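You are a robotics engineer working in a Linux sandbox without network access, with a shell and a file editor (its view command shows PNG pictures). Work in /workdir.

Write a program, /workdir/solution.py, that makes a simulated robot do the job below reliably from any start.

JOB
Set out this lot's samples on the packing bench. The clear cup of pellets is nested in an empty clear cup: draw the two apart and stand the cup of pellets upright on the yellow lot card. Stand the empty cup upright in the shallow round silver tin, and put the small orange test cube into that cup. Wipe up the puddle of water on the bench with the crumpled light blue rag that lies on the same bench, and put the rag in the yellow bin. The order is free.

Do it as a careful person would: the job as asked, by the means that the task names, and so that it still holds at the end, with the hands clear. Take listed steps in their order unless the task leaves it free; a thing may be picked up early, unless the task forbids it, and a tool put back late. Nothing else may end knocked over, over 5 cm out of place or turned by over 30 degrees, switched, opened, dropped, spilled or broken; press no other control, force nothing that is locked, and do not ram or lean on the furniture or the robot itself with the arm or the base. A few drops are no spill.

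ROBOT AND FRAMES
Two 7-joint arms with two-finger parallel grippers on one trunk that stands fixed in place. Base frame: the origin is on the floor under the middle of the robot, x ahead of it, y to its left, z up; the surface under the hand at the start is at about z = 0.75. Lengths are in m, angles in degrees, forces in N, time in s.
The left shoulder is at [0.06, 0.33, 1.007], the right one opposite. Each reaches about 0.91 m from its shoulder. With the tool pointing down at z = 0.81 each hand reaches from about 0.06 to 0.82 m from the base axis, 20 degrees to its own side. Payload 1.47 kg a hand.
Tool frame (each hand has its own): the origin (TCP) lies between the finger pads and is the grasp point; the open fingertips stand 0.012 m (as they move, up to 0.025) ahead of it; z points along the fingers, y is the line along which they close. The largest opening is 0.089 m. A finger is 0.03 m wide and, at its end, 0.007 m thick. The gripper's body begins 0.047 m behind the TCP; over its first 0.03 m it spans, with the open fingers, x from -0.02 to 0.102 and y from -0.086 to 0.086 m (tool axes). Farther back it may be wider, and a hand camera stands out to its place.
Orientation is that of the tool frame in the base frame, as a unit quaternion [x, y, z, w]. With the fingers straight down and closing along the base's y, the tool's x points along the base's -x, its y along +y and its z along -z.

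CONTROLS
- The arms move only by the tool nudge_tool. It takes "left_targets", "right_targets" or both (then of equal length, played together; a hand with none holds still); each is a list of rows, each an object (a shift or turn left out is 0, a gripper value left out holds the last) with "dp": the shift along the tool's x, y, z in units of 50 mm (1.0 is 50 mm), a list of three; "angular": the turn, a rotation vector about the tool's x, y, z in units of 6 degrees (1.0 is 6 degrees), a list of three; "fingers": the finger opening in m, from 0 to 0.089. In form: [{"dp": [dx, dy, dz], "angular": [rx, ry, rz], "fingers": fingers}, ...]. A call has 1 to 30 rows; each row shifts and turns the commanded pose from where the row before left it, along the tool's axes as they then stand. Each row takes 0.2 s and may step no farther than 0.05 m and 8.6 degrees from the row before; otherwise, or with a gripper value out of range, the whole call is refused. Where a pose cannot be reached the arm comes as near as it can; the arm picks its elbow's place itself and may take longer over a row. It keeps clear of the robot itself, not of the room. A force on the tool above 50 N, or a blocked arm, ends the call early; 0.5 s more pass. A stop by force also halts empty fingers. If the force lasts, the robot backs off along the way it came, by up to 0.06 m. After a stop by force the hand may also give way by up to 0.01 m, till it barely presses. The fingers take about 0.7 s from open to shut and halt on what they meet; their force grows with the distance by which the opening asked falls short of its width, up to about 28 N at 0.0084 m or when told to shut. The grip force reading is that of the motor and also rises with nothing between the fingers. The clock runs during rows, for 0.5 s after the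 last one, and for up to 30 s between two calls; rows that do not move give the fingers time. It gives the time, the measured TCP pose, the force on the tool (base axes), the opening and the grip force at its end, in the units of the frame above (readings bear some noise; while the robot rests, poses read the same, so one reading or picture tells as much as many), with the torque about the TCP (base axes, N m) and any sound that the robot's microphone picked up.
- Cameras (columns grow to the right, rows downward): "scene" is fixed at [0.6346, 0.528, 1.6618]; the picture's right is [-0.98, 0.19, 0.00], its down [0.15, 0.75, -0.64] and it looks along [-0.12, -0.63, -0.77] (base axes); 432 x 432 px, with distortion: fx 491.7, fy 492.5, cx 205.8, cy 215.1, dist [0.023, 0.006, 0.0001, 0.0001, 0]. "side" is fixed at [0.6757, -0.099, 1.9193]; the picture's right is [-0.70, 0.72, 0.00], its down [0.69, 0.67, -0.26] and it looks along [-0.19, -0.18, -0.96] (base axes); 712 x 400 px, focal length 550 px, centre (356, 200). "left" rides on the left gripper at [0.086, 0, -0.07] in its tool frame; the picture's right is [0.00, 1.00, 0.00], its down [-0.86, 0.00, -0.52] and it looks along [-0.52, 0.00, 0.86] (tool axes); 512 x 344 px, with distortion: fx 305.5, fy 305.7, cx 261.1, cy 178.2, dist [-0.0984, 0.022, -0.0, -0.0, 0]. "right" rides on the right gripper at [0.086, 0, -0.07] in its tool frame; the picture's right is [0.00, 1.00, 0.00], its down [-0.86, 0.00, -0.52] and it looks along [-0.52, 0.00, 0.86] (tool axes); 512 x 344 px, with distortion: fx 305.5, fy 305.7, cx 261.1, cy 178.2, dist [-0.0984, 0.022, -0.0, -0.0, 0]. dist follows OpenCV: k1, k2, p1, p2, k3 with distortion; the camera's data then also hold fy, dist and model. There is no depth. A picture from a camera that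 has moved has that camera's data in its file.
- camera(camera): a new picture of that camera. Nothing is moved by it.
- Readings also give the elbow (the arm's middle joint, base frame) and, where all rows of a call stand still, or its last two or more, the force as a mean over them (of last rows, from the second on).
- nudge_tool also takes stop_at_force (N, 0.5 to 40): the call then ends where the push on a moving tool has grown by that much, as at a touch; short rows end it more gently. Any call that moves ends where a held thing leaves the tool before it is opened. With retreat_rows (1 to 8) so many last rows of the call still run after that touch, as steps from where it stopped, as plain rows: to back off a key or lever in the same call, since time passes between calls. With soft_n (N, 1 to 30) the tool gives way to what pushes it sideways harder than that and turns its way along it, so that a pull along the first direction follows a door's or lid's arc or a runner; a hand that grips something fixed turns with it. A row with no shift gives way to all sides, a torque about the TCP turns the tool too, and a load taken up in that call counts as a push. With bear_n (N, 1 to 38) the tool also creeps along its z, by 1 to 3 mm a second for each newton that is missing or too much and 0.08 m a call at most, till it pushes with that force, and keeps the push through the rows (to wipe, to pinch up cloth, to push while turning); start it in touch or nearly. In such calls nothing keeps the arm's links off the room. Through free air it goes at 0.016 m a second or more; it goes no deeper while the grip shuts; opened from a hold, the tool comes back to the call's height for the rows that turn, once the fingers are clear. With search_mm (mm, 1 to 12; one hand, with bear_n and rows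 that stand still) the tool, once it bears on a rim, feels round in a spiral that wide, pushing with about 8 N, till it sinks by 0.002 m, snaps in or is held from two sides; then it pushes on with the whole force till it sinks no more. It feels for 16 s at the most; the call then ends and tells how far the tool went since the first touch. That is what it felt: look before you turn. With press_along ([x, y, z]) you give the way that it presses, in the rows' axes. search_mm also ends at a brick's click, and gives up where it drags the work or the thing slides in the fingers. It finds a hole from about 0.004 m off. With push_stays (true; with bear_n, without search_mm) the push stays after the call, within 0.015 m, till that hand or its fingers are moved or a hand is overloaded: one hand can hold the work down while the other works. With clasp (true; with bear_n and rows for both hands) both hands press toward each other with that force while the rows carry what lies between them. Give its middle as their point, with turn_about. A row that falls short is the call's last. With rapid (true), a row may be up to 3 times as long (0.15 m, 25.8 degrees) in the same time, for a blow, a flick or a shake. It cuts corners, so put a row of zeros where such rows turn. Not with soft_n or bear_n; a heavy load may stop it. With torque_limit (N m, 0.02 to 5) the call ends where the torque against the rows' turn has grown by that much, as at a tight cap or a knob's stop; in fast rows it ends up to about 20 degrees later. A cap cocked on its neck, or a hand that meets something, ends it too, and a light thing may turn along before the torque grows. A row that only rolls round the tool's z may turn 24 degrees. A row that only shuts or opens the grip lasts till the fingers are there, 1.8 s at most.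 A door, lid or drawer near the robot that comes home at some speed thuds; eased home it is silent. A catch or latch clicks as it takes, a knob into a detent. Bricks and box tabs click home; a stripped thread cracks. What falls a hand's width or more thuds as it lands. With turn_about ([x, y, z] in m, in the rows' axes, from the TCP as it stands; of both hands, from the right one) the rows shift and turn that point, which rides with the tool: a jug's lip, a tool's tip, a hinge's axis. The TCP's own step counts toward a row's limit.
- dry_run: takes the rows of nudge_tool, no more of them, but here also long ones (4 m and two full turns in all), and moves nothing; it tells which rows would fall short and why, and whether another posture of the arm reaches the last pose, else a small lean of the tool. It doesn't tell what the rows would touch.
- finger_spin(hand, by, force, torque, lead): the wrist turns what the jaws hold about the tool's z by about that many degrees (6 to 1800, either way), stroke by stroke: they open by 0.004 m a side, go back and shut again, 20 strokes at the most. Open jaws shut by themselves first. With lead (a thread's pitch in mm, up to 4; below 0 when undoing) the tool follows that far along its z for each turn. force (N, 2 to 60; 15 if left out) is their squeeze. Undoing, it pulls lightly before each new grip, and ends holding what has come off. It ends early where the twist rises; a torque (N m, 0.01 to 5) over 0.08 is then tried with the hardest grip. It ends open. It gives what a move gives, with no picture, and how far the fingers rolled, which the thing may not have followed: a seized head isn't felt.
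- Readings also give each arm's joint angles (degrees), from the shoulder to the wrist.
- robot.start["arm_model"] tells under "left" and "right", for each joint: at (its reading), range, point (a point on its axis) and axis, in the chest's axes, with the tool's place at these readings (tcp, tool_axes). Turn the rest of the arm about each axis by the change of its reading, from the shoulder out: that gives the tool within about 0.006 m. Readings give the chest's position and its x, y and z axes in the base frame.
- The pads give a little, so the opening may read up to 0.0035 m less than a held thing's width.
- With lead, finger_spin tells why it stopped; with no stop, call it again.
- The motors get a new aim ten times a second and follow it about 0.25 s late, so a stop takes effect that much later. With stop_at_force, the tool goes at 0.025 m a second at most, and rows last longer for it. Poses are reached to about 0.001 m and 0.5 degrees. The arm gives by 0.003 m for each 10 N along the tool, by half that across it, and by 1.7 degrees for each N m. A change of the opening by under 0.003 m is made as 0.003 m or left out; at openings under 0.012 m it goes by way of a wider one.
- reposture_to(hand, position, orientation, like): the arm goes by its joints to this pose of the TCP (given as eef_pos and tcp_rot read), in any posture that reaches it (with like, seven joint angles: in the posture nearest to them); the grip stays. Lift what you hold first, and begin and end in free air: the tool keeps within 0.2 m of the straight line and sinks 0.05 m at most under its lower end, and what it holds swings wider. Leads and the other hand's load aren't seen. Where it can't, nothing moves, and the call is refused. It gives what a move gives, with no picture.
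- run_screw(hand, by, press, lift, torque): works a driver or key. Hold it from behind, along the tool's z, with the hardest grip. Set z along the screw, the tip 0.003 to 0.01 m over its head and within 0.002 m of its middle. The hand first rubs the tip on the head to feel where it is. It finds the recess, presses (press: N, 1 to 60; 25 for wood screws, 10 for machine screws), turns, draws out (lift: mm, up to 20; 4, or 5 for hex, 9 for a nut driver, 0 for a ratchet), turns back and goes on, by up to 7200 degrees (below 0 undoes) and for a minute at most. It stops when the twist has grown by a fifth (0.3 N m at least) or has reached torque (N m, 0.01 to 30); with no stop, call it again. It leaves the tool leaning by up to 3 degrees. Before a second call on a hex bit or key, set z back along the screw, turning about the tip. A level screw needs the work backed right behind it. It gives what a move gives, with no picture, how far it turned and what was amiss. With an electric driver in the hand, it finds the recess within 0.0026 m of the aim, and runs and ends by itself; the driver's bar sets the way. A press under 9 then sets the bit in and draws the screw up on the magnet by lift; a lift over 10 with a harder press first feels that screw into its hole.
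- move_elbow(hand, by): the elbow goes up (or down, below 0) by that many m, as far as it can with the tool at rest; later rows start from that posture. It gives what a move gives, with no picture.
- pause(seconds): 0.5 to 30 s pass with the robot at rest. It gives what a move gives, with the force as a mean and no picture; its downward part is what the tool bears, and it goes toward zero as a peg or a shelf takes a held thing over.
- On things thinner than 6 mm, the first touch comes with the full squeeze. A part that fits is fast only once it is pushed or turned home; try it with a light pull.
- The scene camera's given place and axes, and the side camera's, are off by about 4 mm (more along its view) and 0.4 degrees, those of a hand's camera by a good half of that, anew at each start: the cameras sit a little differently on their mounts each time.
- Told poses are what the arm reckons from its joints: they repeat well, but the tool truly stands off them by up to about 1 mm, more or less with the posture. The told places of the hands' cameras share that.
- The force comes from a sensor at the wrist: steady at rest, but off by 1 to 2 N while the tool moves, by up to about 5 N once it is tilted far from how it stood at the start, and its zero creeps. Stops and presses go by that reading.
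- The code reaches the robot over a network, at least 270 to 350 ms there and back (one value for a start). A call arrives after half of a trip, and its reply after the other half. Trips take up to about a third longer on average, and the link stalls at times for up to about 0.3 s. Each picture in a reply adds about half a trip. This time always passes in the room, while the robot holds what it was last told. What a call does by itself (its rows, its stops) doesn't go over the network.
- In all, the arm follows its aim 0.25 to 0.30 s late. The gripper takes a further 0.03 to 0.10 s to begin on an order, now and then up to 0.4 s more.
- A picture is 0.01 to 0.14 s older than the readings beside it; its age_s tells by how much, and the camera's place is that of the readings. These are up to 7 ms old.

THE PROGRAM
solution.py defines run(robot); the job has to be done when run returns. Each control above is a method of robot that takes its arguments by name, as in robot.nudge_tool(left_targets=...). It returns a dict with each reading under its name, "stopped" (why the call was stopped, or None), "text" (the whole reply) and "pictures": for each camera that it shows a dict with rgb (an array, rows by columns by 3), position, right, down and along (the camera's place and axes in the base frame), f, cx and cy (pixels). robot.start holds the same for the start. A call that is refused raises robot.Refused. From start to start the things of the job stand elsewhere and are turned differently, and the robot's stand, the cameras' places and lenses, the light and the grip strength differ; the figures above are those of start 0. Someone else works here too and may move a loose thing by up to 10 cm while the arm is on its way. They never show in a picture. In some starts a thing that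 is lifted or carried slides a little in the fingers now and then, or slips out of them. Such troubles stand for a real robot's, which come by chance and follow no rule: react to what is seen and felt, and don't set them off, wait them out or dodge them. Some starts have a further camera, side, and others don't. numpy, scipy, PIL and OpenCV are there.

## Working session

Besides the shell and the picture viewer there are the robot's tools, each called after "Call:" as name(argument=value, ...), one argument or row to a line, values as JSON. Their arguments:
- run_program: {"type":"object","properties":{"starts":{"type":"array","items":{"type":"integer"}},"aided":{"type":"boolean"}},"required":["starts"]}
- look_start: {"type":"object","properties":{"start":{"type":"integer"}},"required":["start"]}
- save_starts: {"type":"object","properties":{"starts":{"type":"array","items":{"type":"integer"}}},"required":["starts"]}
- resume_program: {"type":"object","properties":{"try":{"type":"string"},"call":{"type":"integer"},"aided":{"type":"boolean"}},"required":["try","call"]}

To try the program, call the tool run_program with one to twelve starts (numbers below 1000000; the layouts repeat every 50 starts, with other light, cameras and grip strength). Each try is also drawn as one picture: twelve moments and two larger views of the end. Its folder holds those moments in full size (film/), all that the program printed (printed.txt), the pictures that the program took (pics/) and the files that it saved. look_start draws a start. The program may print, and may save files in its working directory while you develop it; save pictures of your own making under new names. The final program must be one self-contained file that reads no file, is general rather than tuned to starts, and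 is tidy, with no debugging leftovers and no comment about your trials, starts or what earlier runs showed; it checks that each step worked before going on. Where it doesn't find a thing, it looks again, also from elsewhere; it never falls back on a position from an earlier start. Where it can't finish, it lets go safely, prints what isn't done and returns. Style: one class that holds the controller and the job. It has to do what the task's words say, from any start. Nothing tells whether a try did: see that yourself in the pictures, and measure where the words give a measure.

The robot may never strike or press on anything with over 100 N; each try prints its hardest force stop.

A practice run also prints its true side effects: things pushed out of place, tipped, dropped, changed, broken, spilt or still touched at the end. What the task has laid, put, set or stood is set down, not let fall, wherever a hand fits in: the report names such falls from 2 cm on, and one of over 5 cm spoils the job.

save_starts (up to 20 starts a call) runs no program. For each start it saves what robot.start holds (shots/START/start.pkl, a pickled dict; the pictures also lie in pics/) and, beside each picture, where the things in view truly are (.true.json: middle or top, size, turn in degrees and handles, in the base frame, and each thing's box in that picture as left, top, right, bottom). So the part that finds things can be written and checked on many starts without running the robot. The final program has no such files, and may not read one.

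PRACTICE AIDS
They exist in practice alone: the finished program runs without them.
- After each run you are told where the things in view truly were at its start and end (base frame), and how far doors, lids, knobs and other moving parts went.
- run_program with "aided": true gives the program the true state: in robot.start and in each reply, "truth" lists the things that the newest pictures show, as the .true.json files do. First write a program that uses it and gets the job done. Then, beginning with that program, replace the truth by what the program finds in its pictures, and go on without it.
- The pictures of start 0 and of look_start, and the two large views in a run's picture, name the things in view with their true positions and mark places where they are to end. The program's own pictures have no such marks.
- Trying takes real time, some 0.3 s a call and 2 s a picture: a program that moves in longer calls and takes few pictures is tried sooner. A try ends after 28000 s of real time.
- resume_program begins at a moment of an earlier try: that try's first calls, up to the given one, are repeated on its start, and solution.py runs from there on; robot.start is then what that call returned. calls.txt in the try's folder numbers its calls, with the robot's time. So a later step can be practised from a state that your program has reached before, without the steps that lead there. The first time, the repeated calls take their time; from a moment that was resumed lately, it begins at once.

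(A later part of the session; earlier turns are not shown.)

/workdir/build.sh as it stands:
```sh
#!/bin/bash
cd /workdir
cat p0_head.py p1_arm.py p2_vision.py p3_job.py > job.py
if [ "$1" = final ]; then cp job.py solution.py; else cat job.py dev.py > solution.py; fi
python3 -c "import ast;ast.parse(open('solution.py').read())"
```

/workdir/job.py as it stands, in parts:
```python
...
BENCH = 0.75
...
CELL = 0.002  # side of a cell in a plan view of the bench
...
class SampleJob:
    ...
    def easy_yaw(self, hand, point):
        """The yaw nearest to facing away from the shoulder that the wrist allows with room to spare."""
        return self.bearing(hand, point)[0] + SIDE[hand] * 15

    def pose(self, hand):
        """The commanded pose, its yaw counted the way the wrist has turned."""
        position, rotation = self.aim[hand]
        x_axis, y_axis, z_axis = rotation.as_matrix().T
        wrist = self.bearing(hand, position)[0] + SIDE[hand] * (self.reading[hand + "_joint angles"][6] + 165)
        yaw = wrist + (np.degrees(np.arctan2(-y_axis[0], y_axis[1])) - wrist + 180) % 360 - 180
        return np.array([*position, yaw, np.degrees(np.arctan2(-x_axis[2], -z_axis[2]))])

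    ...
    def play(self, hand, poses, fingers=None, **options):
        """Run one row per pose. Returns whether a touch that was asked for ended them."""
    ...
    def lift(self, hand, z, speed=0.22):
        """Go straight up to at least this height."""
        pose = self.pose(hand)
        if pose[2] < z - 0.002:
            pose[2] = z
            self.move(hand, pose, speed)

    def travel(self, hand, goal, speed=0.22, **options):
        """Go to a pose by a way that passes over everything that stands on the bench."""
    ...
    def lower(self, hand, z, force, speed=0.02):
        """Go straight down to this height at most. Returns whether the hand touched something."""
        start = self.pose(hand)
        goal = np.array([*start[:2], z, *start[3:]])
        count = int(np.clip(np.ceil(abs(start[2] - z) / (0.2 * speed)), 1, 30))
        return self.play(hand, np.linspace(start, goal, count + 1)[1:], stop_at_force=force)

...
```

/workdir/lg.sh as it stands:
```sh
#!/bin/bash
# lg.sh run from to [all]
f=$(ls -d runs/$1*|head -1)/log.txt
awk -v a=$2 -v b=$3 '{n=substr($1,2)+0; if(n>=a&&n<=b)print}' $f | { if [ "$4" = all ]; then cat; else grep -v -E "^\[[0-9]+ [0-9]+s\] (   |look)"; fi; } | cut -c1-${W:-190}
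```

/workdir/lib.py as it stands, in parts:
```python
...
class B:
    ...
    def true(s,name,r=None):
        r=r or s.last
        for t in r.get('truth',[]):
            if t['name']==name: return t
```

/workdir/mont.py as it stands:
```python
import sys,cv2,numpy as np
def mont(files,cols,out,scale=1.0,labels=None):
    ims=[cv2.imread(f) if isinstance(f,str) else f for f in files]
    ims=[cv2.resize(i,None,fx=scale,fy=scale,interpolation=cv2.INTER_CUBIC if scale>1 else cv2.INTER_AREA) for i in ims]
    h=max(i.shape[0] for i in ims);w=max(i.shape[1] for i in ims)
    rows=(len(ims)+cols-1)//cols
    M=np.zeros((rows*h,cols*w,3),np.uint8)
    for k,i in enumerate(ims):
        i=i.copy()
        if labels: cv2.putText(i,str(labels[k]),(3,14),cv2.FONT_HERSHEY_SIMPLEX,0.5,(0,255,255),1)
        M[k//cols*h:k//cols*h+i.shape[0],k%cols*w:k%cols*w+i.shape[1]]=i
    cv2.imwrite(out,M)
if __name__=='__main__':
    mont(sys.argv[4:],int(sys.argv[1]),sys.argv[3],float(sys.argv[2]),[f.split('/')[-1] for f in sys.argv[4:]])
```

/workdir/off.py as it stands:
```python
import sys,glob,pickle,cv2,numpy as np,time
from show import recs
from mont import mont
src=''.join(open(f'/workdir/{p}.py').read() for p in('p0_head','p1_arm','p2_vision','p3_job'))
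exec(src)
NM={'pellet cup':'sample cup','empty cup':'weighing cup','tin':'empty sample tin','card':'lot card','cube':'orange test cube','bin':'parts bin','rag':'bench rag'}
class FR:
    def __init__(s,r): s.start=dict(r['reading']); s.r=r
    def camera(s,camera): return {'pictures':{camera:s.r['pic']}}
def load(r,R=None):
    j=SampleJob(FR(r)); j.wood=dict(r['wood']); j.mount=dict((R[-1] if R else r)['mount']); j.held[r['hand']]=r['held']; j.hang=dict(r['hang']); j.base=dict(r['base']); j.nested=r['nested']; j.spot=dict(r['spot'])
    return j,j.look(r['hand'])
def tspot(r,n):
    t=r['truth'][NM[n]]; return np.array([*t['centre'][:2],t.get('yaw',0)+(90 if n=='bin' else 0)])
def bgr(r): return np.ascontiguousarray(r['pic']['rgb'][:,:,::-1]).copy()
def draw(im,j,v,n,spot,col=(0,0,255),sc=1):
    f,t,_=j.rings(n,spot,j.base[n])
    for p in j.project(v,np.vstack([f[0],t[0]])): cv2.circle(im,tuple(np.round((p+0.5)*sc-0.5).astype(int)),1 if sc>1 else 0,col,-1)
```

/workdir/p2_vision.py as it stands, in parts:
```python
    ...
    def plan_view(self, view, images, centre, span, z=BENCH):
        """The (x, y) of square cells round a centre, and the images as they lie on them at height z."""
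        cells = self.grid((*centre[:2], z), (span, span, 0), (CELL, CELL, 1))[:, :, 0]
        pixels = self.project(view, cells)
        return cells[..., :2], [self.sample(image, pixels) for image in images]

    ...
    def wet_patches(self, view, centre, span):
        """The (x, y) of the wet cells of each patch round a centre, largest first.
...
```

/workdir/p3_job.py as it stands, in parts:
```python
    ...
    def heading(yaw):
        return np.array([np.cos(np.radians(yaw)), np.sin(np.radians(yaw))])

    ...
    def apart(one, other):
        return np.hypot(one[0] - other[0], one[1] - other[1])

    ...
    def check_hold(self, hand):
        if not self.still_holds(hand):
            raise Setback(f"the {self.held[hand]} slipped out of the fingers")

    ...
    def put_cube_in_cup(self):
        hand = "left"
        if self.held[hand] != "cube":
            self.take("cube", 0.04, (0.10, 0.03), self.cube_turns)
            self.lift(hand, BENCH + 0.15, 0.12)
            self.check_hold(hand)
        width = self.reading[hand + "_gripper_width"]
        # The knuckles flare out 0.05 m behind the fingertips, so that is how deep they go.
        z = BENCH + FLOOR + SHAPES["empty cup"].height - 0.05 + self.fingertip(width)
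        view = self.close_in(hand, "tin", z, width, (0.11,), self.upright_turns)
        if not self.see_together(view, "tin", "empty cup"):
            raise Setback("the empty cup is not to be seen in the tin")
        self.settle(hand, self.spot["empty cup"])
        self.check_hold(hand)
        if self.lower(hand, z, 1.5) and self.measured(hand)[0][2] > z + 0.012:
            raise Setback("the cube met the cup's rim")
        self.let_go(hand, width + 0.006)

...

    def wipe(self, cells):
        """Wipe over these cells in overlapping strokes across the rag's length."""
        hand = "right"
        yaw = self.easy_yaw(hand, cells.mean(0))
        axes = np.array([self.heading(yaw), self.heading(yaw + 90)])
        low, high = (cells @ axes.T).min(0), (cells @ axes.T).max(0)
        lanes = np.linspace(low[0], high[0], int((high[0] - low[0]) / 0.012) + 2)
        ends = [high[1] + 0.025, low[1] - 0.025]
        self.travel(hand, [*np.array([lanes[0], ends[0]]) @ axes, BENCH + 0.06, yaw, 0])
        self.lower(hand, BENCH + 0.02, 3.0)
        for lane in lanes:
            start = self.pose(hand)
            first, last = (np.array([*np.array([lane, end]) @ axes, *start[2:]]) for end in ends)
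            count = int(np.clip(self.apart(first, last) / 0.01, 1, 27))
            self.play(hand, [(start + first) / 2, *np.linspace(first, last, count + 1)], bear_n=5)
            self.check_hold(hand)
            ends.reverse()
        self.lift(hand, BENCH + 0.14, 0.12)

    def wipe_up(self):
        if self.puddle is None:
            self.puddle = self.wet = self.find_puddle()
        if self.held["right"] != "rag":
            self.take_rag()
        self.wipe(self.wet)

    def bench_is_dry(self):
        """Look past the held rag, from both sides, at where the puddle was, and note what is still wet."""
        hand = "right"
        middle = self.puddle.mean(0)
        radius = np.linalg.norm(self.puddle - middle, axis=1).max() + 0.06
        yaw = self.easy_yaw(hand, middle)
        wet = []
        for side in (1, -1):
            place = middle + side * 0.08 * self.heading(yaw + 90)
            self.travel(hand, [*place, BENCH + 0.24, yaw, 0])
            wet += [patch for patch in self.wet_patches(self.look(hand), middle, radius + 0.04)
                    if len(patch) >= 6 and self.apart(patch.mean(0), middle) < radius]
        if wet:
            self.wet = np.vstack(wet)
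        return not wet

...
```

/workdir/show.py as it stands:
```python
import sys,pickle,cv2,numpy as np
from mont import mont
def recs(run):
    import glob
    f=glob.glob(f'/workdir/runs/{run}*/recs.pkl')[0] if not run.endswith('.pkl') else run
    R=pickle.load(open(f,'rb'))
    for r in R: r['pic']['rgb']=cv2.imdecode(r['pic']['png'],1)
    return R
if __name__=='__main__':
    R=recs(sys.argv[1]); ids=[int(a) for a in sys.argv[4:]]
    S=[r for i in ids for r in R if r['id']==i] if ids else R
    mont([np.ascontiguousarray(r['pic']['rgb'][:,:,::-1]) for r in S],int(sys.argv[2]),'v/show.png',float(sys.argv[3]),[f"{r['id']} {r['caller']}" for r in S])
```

```bash
cd /workdir && sed -i 's/self.take("cube", 0.04, (0.10, 0.03), self.cube_turns)/self.take("cube", 0.04, (0.09,), self.cube_turns)/' p3_job.py && ls runs/015_start15 runs/015_start15/film | head -40; grep -n "wet \|bench_is_dry" runs/015_start1[2-7]/log.txt | cut -c1-220; python3 - <<'E'
import json,glob
f=sorted(glob.glob('/workdir/shots/15/pics/*.true.json')+glob.glob('/workdir/shots/15/*.true.json'))
print(f)
for g in f:
    d=json.load(open(g)); d=d if isinstance(d,list) else d.get('things',d)
    for t in d: 
        if isinstance(t,dict): print({k:v for k,v in t.items() if k!='box'})
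    break
E
```

```text
runs/015_start15:
calls.txt
film
film.png
log.txt
pics
printed.txt
recs.pkl
solution.py

runs/015_start15/film:
00_0s.png
01_24s.png
02_55s.png
03_71s.png
04_96s.png
05_114s.png
06_148s.png
07_174s.png
08_218s.png
09_260s.png
10_326s.png
11_370s.png
runs/015_start12/log.txt:130:[92 179s] wet [(1325, [0.529, -0.448])]
runs/015_start12/log.txt:133:[94 181s] wet [(1335, [0.529, -0.449])]
runs/015_start12/log.txt:161:[120 251s] look right bench_is_dry
runs/015_start12/log.txt:162:[120 251s] wet [(181, [0.494, -0.411]), (39, [0.564, -0.444]), (21, [0.542, -0.485]), (19, [0.524, -0.503]), (10, [0.527, -0.468]), (6, [0.553, -0.416])]
runs/015_start12/log.txt:164:[122 255s] look right bench_is_dry
runs/015_start12/log.txt:165:[122 255s] wet [(155, [0.496, -0.409]), (87, [0.571, -0.441]), (24, [0.524, -0.504]), (20, [0.542, -0.486]), (16, [0.477, -0.444]), (11, [0.527, -0.47])]
runs/015_start12/log.txt:183:[140 317s] look right bench_is_dry
runs/015_start12/log.txt:184:[140 317s] wet []
runs/015_start12/log.txt:186:[142 321s] look right bench_is_dry
runs/015_start12/log.txt:187:[142 321s] wet []
runs/015_start13/log.txt:125:[88 151s] wet [(1346, [0.58, -0.449])]
runs/015_start13/log.txt:128:[90 153s] wet [(1353, [0.58, -0.449])]
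runs/015_start13/log.txt:156:[116 221s] look right bench_is_dry
runs/015_start13/log.txt:157:[116 221s] wet [(182, [0.598, -0.42]), (109, [0.58, -0.466]), (52, [0.612, -0.451]), (18, [0.571, -0.502]), (14, [0.596, -0.484])]
runs/015_start13/log.txt:159:[118 224s] look right bench_is_dry
runs/015_start13/log.txt:160:[118 224s] wet [(194, [0.599, -0.421]), (107, [0.581, -0.467]), (83, [0.616, -0.445]), (18, [0.571, -0.503]), (12, [0.597, -0.485])]
runs/015_start13/log.txt:173:[131 262s] look right bench_is_dry
runs/015_start13/log.txt:174:[131 262s] wet []
runs/015_start13/log.txt:176:[133 265s] look right bench_is_dry
runs/015_start13/log.txt:177:[133 265s] wet []
runs/015_start14/log.txt:126:[88 150s] wet [(1340, [0.578, -0.399])]
runs/015_start14/log.txt:129:[90 152s] wet [(1347, [0.578, -0.398])]
runs/015_start14/log.txt:156:[115 215s] look right bench_is_dry
runs/015_start14/log.txt:157:[115 215s] wet [(38, [0.578, -0.448]), (18, [0.571, -0.471]), (14, [0.563, -0.414]), (9, [0.6, -0.394])]
runs/015_start14/log.txt:159:[117 218s] look right bench_is_dry
runs/015_start14/log.txt:160:[117 218s] wet [(40, [0.578, -0.449]), (23, [0.569, -0.47]), (14, [0.563, -0.413]), (13, [0.6, -0.395]), (4, [0.567, -0.401]), (4, [0.591, -0.437])]
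runs/015_start14/log.txt:173:[130 253s] look right bench_is_dry
runs/015_start14/log.txt:174:[130 253s] wet []
runs/015_start14/log.txt:176:[132 256s] look right bench_is_dry
runs/015_start14/log.txt:177:[132 256s] wet []
runs/015_start15/log.txt:142:[102 194s] wet [(1353, [0.579, -0.45])]
runs/015_start15/log.txt:145:[104 196s] wet [(1356, [0.58, -0.45])]
runs/015_start15/log.txt:173:[130 263s] look right bench_is_dry
runs/015_start15/log.txt:174:[130 263s] wet [(141, [0.617, -0.534]), (127, [0.571, -0.526]), (117, [0.546, -0.516]), (26, [0.576, -0.471]), (21, [0.639, -0.504]), (17, [0.647, -0.482])]
runs/015_start15/log.txt:176:[132 266s] look right bench_is_dry
runs/015_start15/log.txt:177:[132 266s] wet [(117, [0.545, -0.516]), (73, [0.662, -0.454]), (41, [0.572, -0.517]), (30, [0.576, -0.472]), (27, [0.647, -0.482]), (10, [0.64, -0.495])]
runs/015_start15/log.txt:194:[149 330s] look right bench_is_dry
runs/015_start15/log.txt:195:[149 330s] wet []
runs/015_start15/log.txt:197:[151 332s] look right bench_is_dry
runs/015_start15/log.txt:198:[151 332s] wet []
runs/015_start16/log.txt:127:[89 152s] wet [(1314, [0.529, -0.449])]
runs/015_start16/log.txt:130:[91 154s] wet [(1325, [0.53, -0.449])]
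runs/015_start16/log.txt:158:[117 221s] look right bench_is_dry
runs/015_start16/log.txt:159:[117 221s] wet [(329, [0.53, -0.449]), (272, [0.51, -0.509]), (11, [0.543, -0.485]), (11, [0.563, -0.443]), (4, [0.561, -0.402])]
runs/015_start16/log.txt:161:[119 224s] look right bench_is_dry
runs/015_start16/log.txt:162:[119 224s] wet [(353, [0.529, -0.451]), (190, [0.502, -0.504]), (18, [0.562, -0.444]), (13, [0.542, -0.486]), (8, [0.559, -0.403]), (4, [0.531, -0.494])]
runs/015_start16/log.txt:176:[133 268s] look right bench_is_dry
runs/015_start16/log.txt:177:[133 268s] wet []
runs/015_start16/log.txt:179:[135 271s] look right bench_is_dry
runs/015_start16/log.txt:180:[135 271s] wet []
runs/015_start17/log.txt:124:[87 162s] wet [(1357, [0.58, -0.397])]
runs/015_start17/log.txt:127:[89 165s] wet [(1361, [0.58, -0.397])]
runs/015_start17/log.txt:154:[114 229s] look right bench_is_dry
runs/015_start17/log.txt:155:[114 229s] wet [(143, [0.576, -0.425]), (29, [0.607, -0.47])]
runs/015_start17/log.txt:157:[116 232s] look right bench_is_dry
runs/015_start17/log.txt:158:[116 232s] wet [(137, [0.575, -0.425]), (22, [0.606, -0.472])]
runs/015_start17/log.txt:173:[131 270s] look right bench_is_dry
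runs/015_start17/log.txt:174:[131 270s] wet []
runs/015_start17/log.txt:176:[133 273s] look right bench_is_dry
runs/015_start17/log.txt:177:[133 273s] wet []
['/workdir/shots/15/pics/000_left.true.json', '/workdir/shots/15/pics/000_right.true.json', '/workdir/shots/15/pics/000_scene.true.json', '/workdir/shots/15/pics/000_side.true.json']
{'name': 'sample cup', 'centre': [0.4, -0.13, 0.799], 'size': [0.068, 0.066, 0.09], 'yaw': -90.0, 'tilt': 0, 'foot_top_z': [0.754, 0.844]}
{'name': 'lot card', 'centre': [0.399, 0.024, 0.75], 'size': [0.127, 0.076, 0.001], 'yaw': 74.0, 'tilt': 0, 'foot_top_z': [0.75, 0.751]}
{'name': 'weighing cup', 'centre': [0.4, -0.13, 0.79], 'size': [0.08, 0.078, 0.08], 'yaw': -90.0, 'tilt': 0, 'foot_top_z': [0.75, 0.83]}
{'name': 'empty sample tin', 'centre': [0.302, 0.168, 0.761], 'size': [0.092, 0.09, 0.023], 'yaw': 167.0, 'tilt': 0, 'foot_top_z': [0.75, 0.773]}
{'name': 'orange test cube', 'centre': [0.305, 0.061, 0.76], 'size': [0.02, 0.02, 0.02], 'yaw': 119.0, 'tilt': 0, 'foot_top_z': [0.75, 0.77]}
{'name': 'bench rag', 'centre': [0.748, -0.529, 0.759], 'corners': [[0.807, -0.529, 0.753], [0.711, -0.478, 0.751], [0.692, -0.554, 0.751], [0.794, -0.566, 0.751]], 'top_z': 0.778, 'own_corners': [[0.711, -0.478, 0.751], [0.692, -0.554, 0.751], [0.794, -0.566, 0.751], [0.804, -0.526, 0.752]], 'lies_open': 0.33}
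{'name': 'parts bin', 'centre': [0.399, -0.276, 0.787], 'size': [0.1, 0.12, 0.075], 'yaw': -122.0, 'tilt': 0, 'foot_top_z': [0.75, 0.825]}
{'name': 'desiccant sachet', 'centre': [0.55, -0.25, 0.753], 'corners': [[0.585, -0.226, 0.756], [0.516, -0.224, 0.756], [0.514, -0.274, 0.756], [0.584, -0.276, 0.756]], 'top_z': 0.756}
{'name': 'bagged spool', 'centre': [0.61, -0.01, 0.781], 'size': [0.198, 0.198, 0.062], 'yaw': -70.0, 'tilt': 0, 'foot_top_z': [0.75, 0.812]}
{'name': 'desiccant sachet', 'centre': [0.55, -0.18, 0.753], 'corners': [[0.588, -0.161, 0.756], [0.52, -0.149, 0.756], [0.512, -0.198, 0.756], [0.58, -0.21, 0.756]], 'top_z': 0.756}
{'name': 'desiccant carton', 'centre': [0.45, -0.705, 0.842], 'size': [0.2, 0.176, 0.185], 'yaw': -93.0, 'tilt': 0, 'foot_top_z': [0.75, 0.935]}
{'name': 'desiccant sachet', 'centre': [0.64, -0.25, 0.753], 'corners': [[0.679, -0.266, 0.756], [0.667, -0.217, 0.756], [0.6, -0.234, 0.756], [0.612, -0.282, 0.756]], 'top_z': 0.756}
{'name': 'desiccant sachet', 'centre': [0.64, -0.18, 0.753], 'corners': [[0.677, -0.201, 0.756], [0.672, -0.152, 0.756], [0.603, -0.159, 0.756], [0.608, -0.208, 0.756]], 'top_z': 0.756}
```

```bash
cd /workdir && cat > t12.py <<'E'
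# plan views of puddle before/after passes
from off import *
ims=[];labs=[]
for run in sys.argv[1:]:
    R=recs(run); S=[r for r in R if r['caller'] in('find_puddle','bench_is_dry')]
    k=[i for i,r in enumerate(S) if r['caller']=='find_puddle'][-1]; S=S[k:]
    j,v=load(S[0],R); c=j.wet_patches(v,S[0]['spot'].get('rag',np.array([0.73,-0.5,0]))[:2]+(-0.17,0.08),0.2)[0].mean(0)
    row=[]
    for r in S[:7]:
        j,v=load(r,R); g=v.blue-v.red-v.burnt
        cells,(a,cl)=j.plan_view(v,[g,v.clear],c,0.16)
        im=cv2.applyColorMap(np.clip((a+0.1)/0.4*255,0,255).astype(np.uint8),cv2.COLORMAP_VIRIDIS); im[cl<0.5]=0
        for p in j.wet_patches(v,c,0.16):
            m=np.zeros(a.shape,np.uint8); ij=np.round((p-cells[0,0])/CELL).astype(int); m[ij[:,0],ij[:,1]]=1
            im[(cv2.dilate(m,np.ones((3,3)))-m)>0]=(0,0,255)
        row.append(cv2.resize(im[::-1,::-1],None,fx=1.35,fy=1.35))
    while len(row)<7: row.append(np.zeros_like(row[0]))
    ims.append(np.hstack(row))
cv2.imwrite('v/show.png',np.vstack(ims))
E
python3 t12.py 015_start12 015_start13 015_start15 015_start16 015_start17; ./lg.sh 015_start15 105 150 all | cut -c1-170
```

```text
[105 198s]    right 5  [0.5618, -0.4194, 0.9814] F [0.1, -0.4, 0.6] w 0.0887 g 0.1 q7 -154.6 ez 1.30  
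[106 198s] look right find
[106 198s] see rag in 106 [  0.7369  -0.5265 161.943 ] err [-11.1   2.5] [0 0] cpu 0.1
[107 202s]    right 8  [0.7344, -0.5267, 0.9016] F [-0.1, -0.4, 0.1] w 0.0648 g 0.1 q7 -175.6 ez 1.17  
[108 203s]    right 3  [0.7342, -0.5266, 0.8421] F [-0.1, -0.5, 0.6] w 0.0648 g 0.1 q7 -175.2 ez 1.15  
[109 203s] look right take_rag
[109 203s] see rag in 109 [  0.7391  -0.5287 162.5649] err [-8.9  0.3] [0 0] cpu 0.1
[110 205s]    right 2  [0.7364, -0.5274, 0.8093] F [0.0, -0.2, 0.6] w 0.0648 g 0.1 q7 -175.0 ez 1.14  
[111 207s]    right 7 {'stop_at_force': 4.0} [0.7364, -0.5272, 0.7826] F [0.0, -0.5, 0.2] w 0.0648 g 0.1 q7 -174.8 ez 1.13  
[112 209s]    right 2  [0.7366, -0.5272, 0.7831] F [0.0, -0.4, 0.2] w 0.0032 g 28.2 q7 -174.8 ez 1.13  
[113 211s]    right 7  [0.7366, -0.5273, 0.8891] F [0.0, -0.4, -0.1] w 0.0032 g 28.0 q7 -175.1 ez 1.16  
[114 213s]    right 3  [0.7368, -0.5273, 0.9537] F [0.2, -0.5, 0.0] w 0.0032 g 28.1 q7 -175.3 ez 1.16  
[115 216s]    right 9  [0.5721, -0.3666, 0.9544] F [-0.1, -0.5, 0.3] w 0.0032 g 28.0 q7 -154.8 ez 1.29  
[116 218s]    right 6  [0.5713, -0.3666, 0.8088] F [-0.3, -0.3, 0.2] w 0.0032 g 28.2 q7 -152.8 ez 1.26  
[117 220s]    right 11 {'stop_at_force': 3.0} [0.5721, -0.3668, 0.7803] F [0.3, -0.5, 1.3] w 0.0032 g 28.2 q7 -152.1 ez 1.25 stopped in row 10 (right hand): the force on 
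[118 225s]    right 16 {'bear_n': 5} [0.5074, -0.4904, 0.7799] F [0.9, 2.0, 4.9] w 0.0032 g 27.9 q7 -169.5 ez 1.27  
[119 229s]    right 16 {'bear_n': 5} [0.5798, -0.3755, 0.7798] F [-1.9, -2.6, 5.6] w 0.0032 g 28.3 q7 -152.0 ez 1.25  
[120 233s]    right 16 {'bear_n': 5} [0.5268, -0.4988, 0.7798] F [1.5, 1.9, 4.9] w 0.0032 g 28.4 q7 -169.1 ez 1.26  
[121 237s]    right 16 {'bear_n': 5} [0.5986, -0.3863, 0.7797] F [-1.6, -2.8, 5.9] w 0.0032 g 27.6 q7 -152.3 ez 1.24  
[122 241s]    right 16 {'bear_n': 5} [0.5458, -0.5074, 0.7798] F [1.4, 1.9, 5.1] w 0.0032 g 27.8 q7 -168.2 ez 1.25  
[123 245s]    right 16 {'bear_n': 5} [0.6188, -0.3973, 0.78] F [-1.7, -2.8, 5.8] w 0.0032 g 28.2 q7 -152.7 ez 1.23  
[124 249s]    right 16 {'bear_n': 5} [0.5646, -0.5177, 0.7799] F [1.8, 1.1, 4.8] w 0.0032 g 27.8 q7 -168.3 ez 1.24  
[125 253s]    right 16 {'bear_n': 5} [0.637, -0.4082, 0.7798] F [-1.7, -2.5, 5.3] w 0.0032 g 27.7 q7 -152.9 ez 1.22  
[126 257s]    right 16 {'bear_n': 5} [0.5834, -0.5279, 0.7797] F [1.1, 2.0, 4.8] w 0.0032 g 27.8 q7 -167.4 ez 1.23  
[127 260s]    right 8  [0.5815, -0.5297, 0.8873] F [-0.1, -0.2, -0.1] w 0.0032 g 27.8 q7 -169.1 ez 1.26  
[128 261s]    right 3  [0.5817, -0.5294, 0.9545] F [-0.2, -0.2, -0.3] w 0.0032 g 27.9 q7 -169.5 ez 1.27  
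[129 263s]    right 6  [0.6187, -0.3792, 0.9898] F [0.1, -0.5, -0.1] w 0.0032 g 28.0 q7 -153.0 ez 1.27  
[130 263s] look right bench_is_dry
[130 263s] wet [(141, [0.617, -0.534]), (127, [0.571, -0.526]), (117, [0.546, -0.516]), (26, [0.576, -0.471]), (21, [0.639, -0.504]), (17, [0.647, -0.482])]
[131 266s]    right 6  [0.5427, -0.5212, 0.9891] F [0.1, -0.2, -0.3] w 0.0032 g 28.1 q7 -172.1 ez 1.29  
[132 266s] look right bench_is_dry
[132 266s] wet [(117, [0.545, -0.516]), (73, [0.662, -0.454]), (41, [0.572, -0.517]), (30, [0.576, -0.472]), (27, [0.647, -0.482]), (10, [0.64, -0.495])]
[132 266s] SETBACK it does not look done
[134 271s]    right 7  [0.6268, -0.3772, 0.9549] F [-0.3, -0.5, -0.3] w 0.0032 g 28.0 q7 -146.5 ez 1.26  
[135 273s]    right 6  [0.6258, -0.3782, 0.8098] F [-0.2, -0.4, 0.1] w 0.0032 g 27.8 q7 -143.6 ez 1.23  
[136 276s]    right 11 {'stop_at_force': 3.0} [0.6267, -0.3783, 0.7872] F [-0.3, -0.1, -0.1] w 0.0032 g 27.9 q7 -143.1 ez 1.23 stopped in row 9 (right hand): the force on
[137 281s]    right 22 {'bear_n': 5} [0.5148, -0.5447, 0.7792] F [0.8, 2.2, 5.3] w 0.0032 g 28.1 q7 -165.7 ez 1.26  
[138 286s]    right 22 {'bear_n': 5} [0.6335, -0.3886, 0.7793] F [-2.1, -2.5, 5.5] w 0.0032 g 27.6 q7 -142.9 ez 1.22  
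[139 291s]    right 22 {'bear_n': 5} [0.5358, -0.5554, 0.7791] F [1.5, 1.5, 4.8] w 0.0032 g 27.2 q7 -164.5 ez 1.24  
[140 297s]    right 22 {'bear_n': 5} [0.6533, -0.4011, 0.7794] F [-1.9, -2.6, 4.9] w 0.0032 g 28.0 q7 -143.6 ez 1.20  
[141 302s]    right 22 {'bear_n': 5} [0.5549, -0.5617, 0.779] F [4.1, 6.7, 5.4] w 0.0032 g 28.1 q7 -163.6 ez 1.24  
[142 307s]    right 22 {'bear_n': 5} [0.6708, -0.4197, 0.7795] F [-2.2, -2.0, 4.9] w 0.0032 g 28.2 q7 -145.4 ez 1.19  
[143 312s]    right 22 {'bear_n': 5} [0.5752, -0.5768, 0.7789] F [4.4, 4.1, 5.0] w 0.0032 g 28.2 q7 -163.8 ez 1.22  
[144 318s]    right 22 {'bear_n': 5} [0.6892, -0.4311, 0.7792] F [-1.4, -2.8, 4.5] w 0.0032 g 28.1 q7 -145.8 ez 1.17  
[145 323s]    right 22 {'bear_n': 5} [0.5922, -0.592, 0.7791] F [1.4, 1.2, 5.6] w 0.0032 g 28.2 q7 -163.3 ez 1.21  
[146 326s]    right 8  [0.591, -0.593, 0.8867] F [-0.4, -0.5, -0.3] w 0.0032 g 28.0 q7 -165.8 ez 1.24  
[147 327s]    right 3  [0.591, -0.5931, 0.9546] F [-0.2, -0.5, -0.4] w 0.0032 g 27.8 q7 -166.9 ez 1.25  
[148 330s]    right 8  [0.6184, -0.3798, 0.9899] F [-0.2, -0.5, -0.2] w 0.0032 g 27.7 q7 -150.6 ez 1.27  
[149 330s] look right bench_is_dry
[149 330s] wet []
[150 332s]    right 6  [0.5421, -0.5214, 0.9897] F [-0.3, -0.6, -0.7] w 0.0032 g 28.3 q7 -170.4 ez 1.29  
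```

View /workdir/v/show.png

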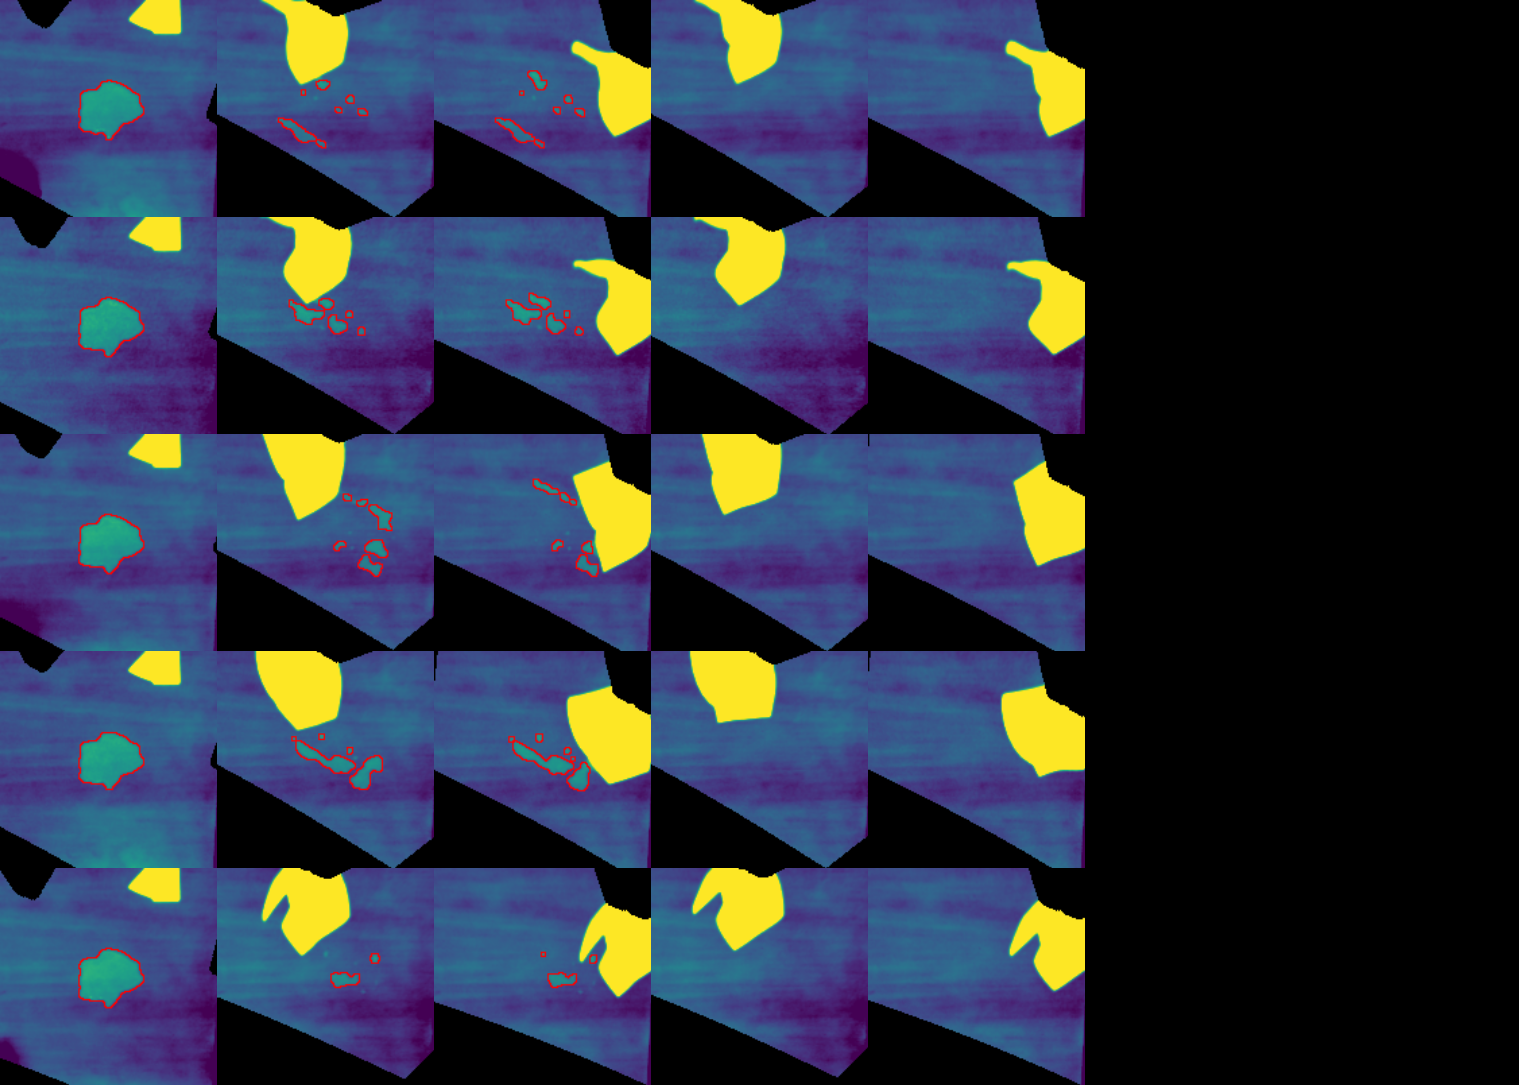

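```bash
cd /workdir && python3 - <<'E'
s=open('p3_job.py').read()
a=s.index("    def wipe(self, cells):"); b=s.index("    def wipe_up(self):")
s=s[:a]+'''    def puddle_circle(self):
        middle = self.puddle.mean(0)
        return middle, np.linalg.norm(self.puddle - middle, axis=1).max()

    def strokes(self, yaw):
        """The ends of overlapping strokes, to and fro across this yaw, over what is wet and close to the puddle."""
        middle, radius = self.puddle_circle()
        axes = np.array([self.heading(yaw), self.heading(yaw + 90)])
        along, across = axes @ (self.wet - middle).T
        strokes = []
        for lane in np.linspace(along.min(), along.max(), int(np.ptp(along) / 0.012) + 2):
            wet = across[np.abs(along - lane) < 0.012]
            if len(wet):
                ends = np.array([(lane, wet.max() + 0.022), (lane, wet.min() - 0.022)])
                ends /= np.maximum(np.linalg.norm(ends, axis=1, keepdims=True) / (radius + 0.04), 1)
                strokes.append(middle + ends[::(-1) ** len(strokes)] @ axes)
        return strokes

    def wipe(self):
        hand = "right"
        yaw = self.easy_yaw(hand, self.puddle.mean(0))
        strokes = self.strokes(yaw)
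        self.travel(hand, [*strokes[0][0], BENCH + 0.06, yaw, 0])
        self.lower(hand, BENCH + 0.02, 3.0)
        for stroke in strokes:
            start = self.pose(hand)
            legs = [np.linspace(first, last, int(self.apart(first, last) / 0.01) + 2)[1:]
                    for first, last in ((start[:2], stroke[0]), stroke)]
            poses = np.array([(*place, *start[2:]) for place in np.vstack(legs)])
            for part in np.array_split(poses, len(poses) // 30 + 1):
                part[:, 2] = self.pose(hand)[2]
                self.play(hand, part, bear_n=5)
            self.check_hold(hand)
        self.lift(hand, BENCH + 0.14, 0.12)

'''+s[b:]
s=s.replace("        self.wipe(self.wet)\n","        self.wipe()\n")
s=s.replace('''        middle = self.puddle.mean(0)
        radius = np.linalg.norm(self.puddle - middle, axis=1).max() + 0.06
''','''        middle, radius = self.puddle_circle()
''')
s=s.replace("middle, radius + 0.04)\n                    if len(patch) >= 6 and self.apart(patch.mean(0), middle) < radius]","middle, radius + 0.10)\n                    if len(patch) >= 6 and self.apart(patch.mean(0), middle) < radius + 0.06]")
open('p3_job.py','w').write(s)
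E
grep -n "radius" p3_job.py; ./build.sh
```

```text
111:            gaps += [np.hypot(np.maximum(np.linalg.norm(points[:, :2] - middle, axis=1) - radius, 0),
112:                              np.maximum(points[:, 2] - top, 0)) for middle, radius, top in posts]
293:        middle, radius = self.puddle_circle()
301:                ends /= np.maximum(np.linalg.norm(ends, axis=1, keepdims=True) / (radius + 0.04), 1)
332:        middle, radius = self.puddle_circle()
338:            wet += [patch for patch in self.wet_patches(self.look(hand), middle, radius + 0.10)
339:                    if len(patch) >= 6 and self.apart(patch.mean(0), middle) < radius + 0.06]
```

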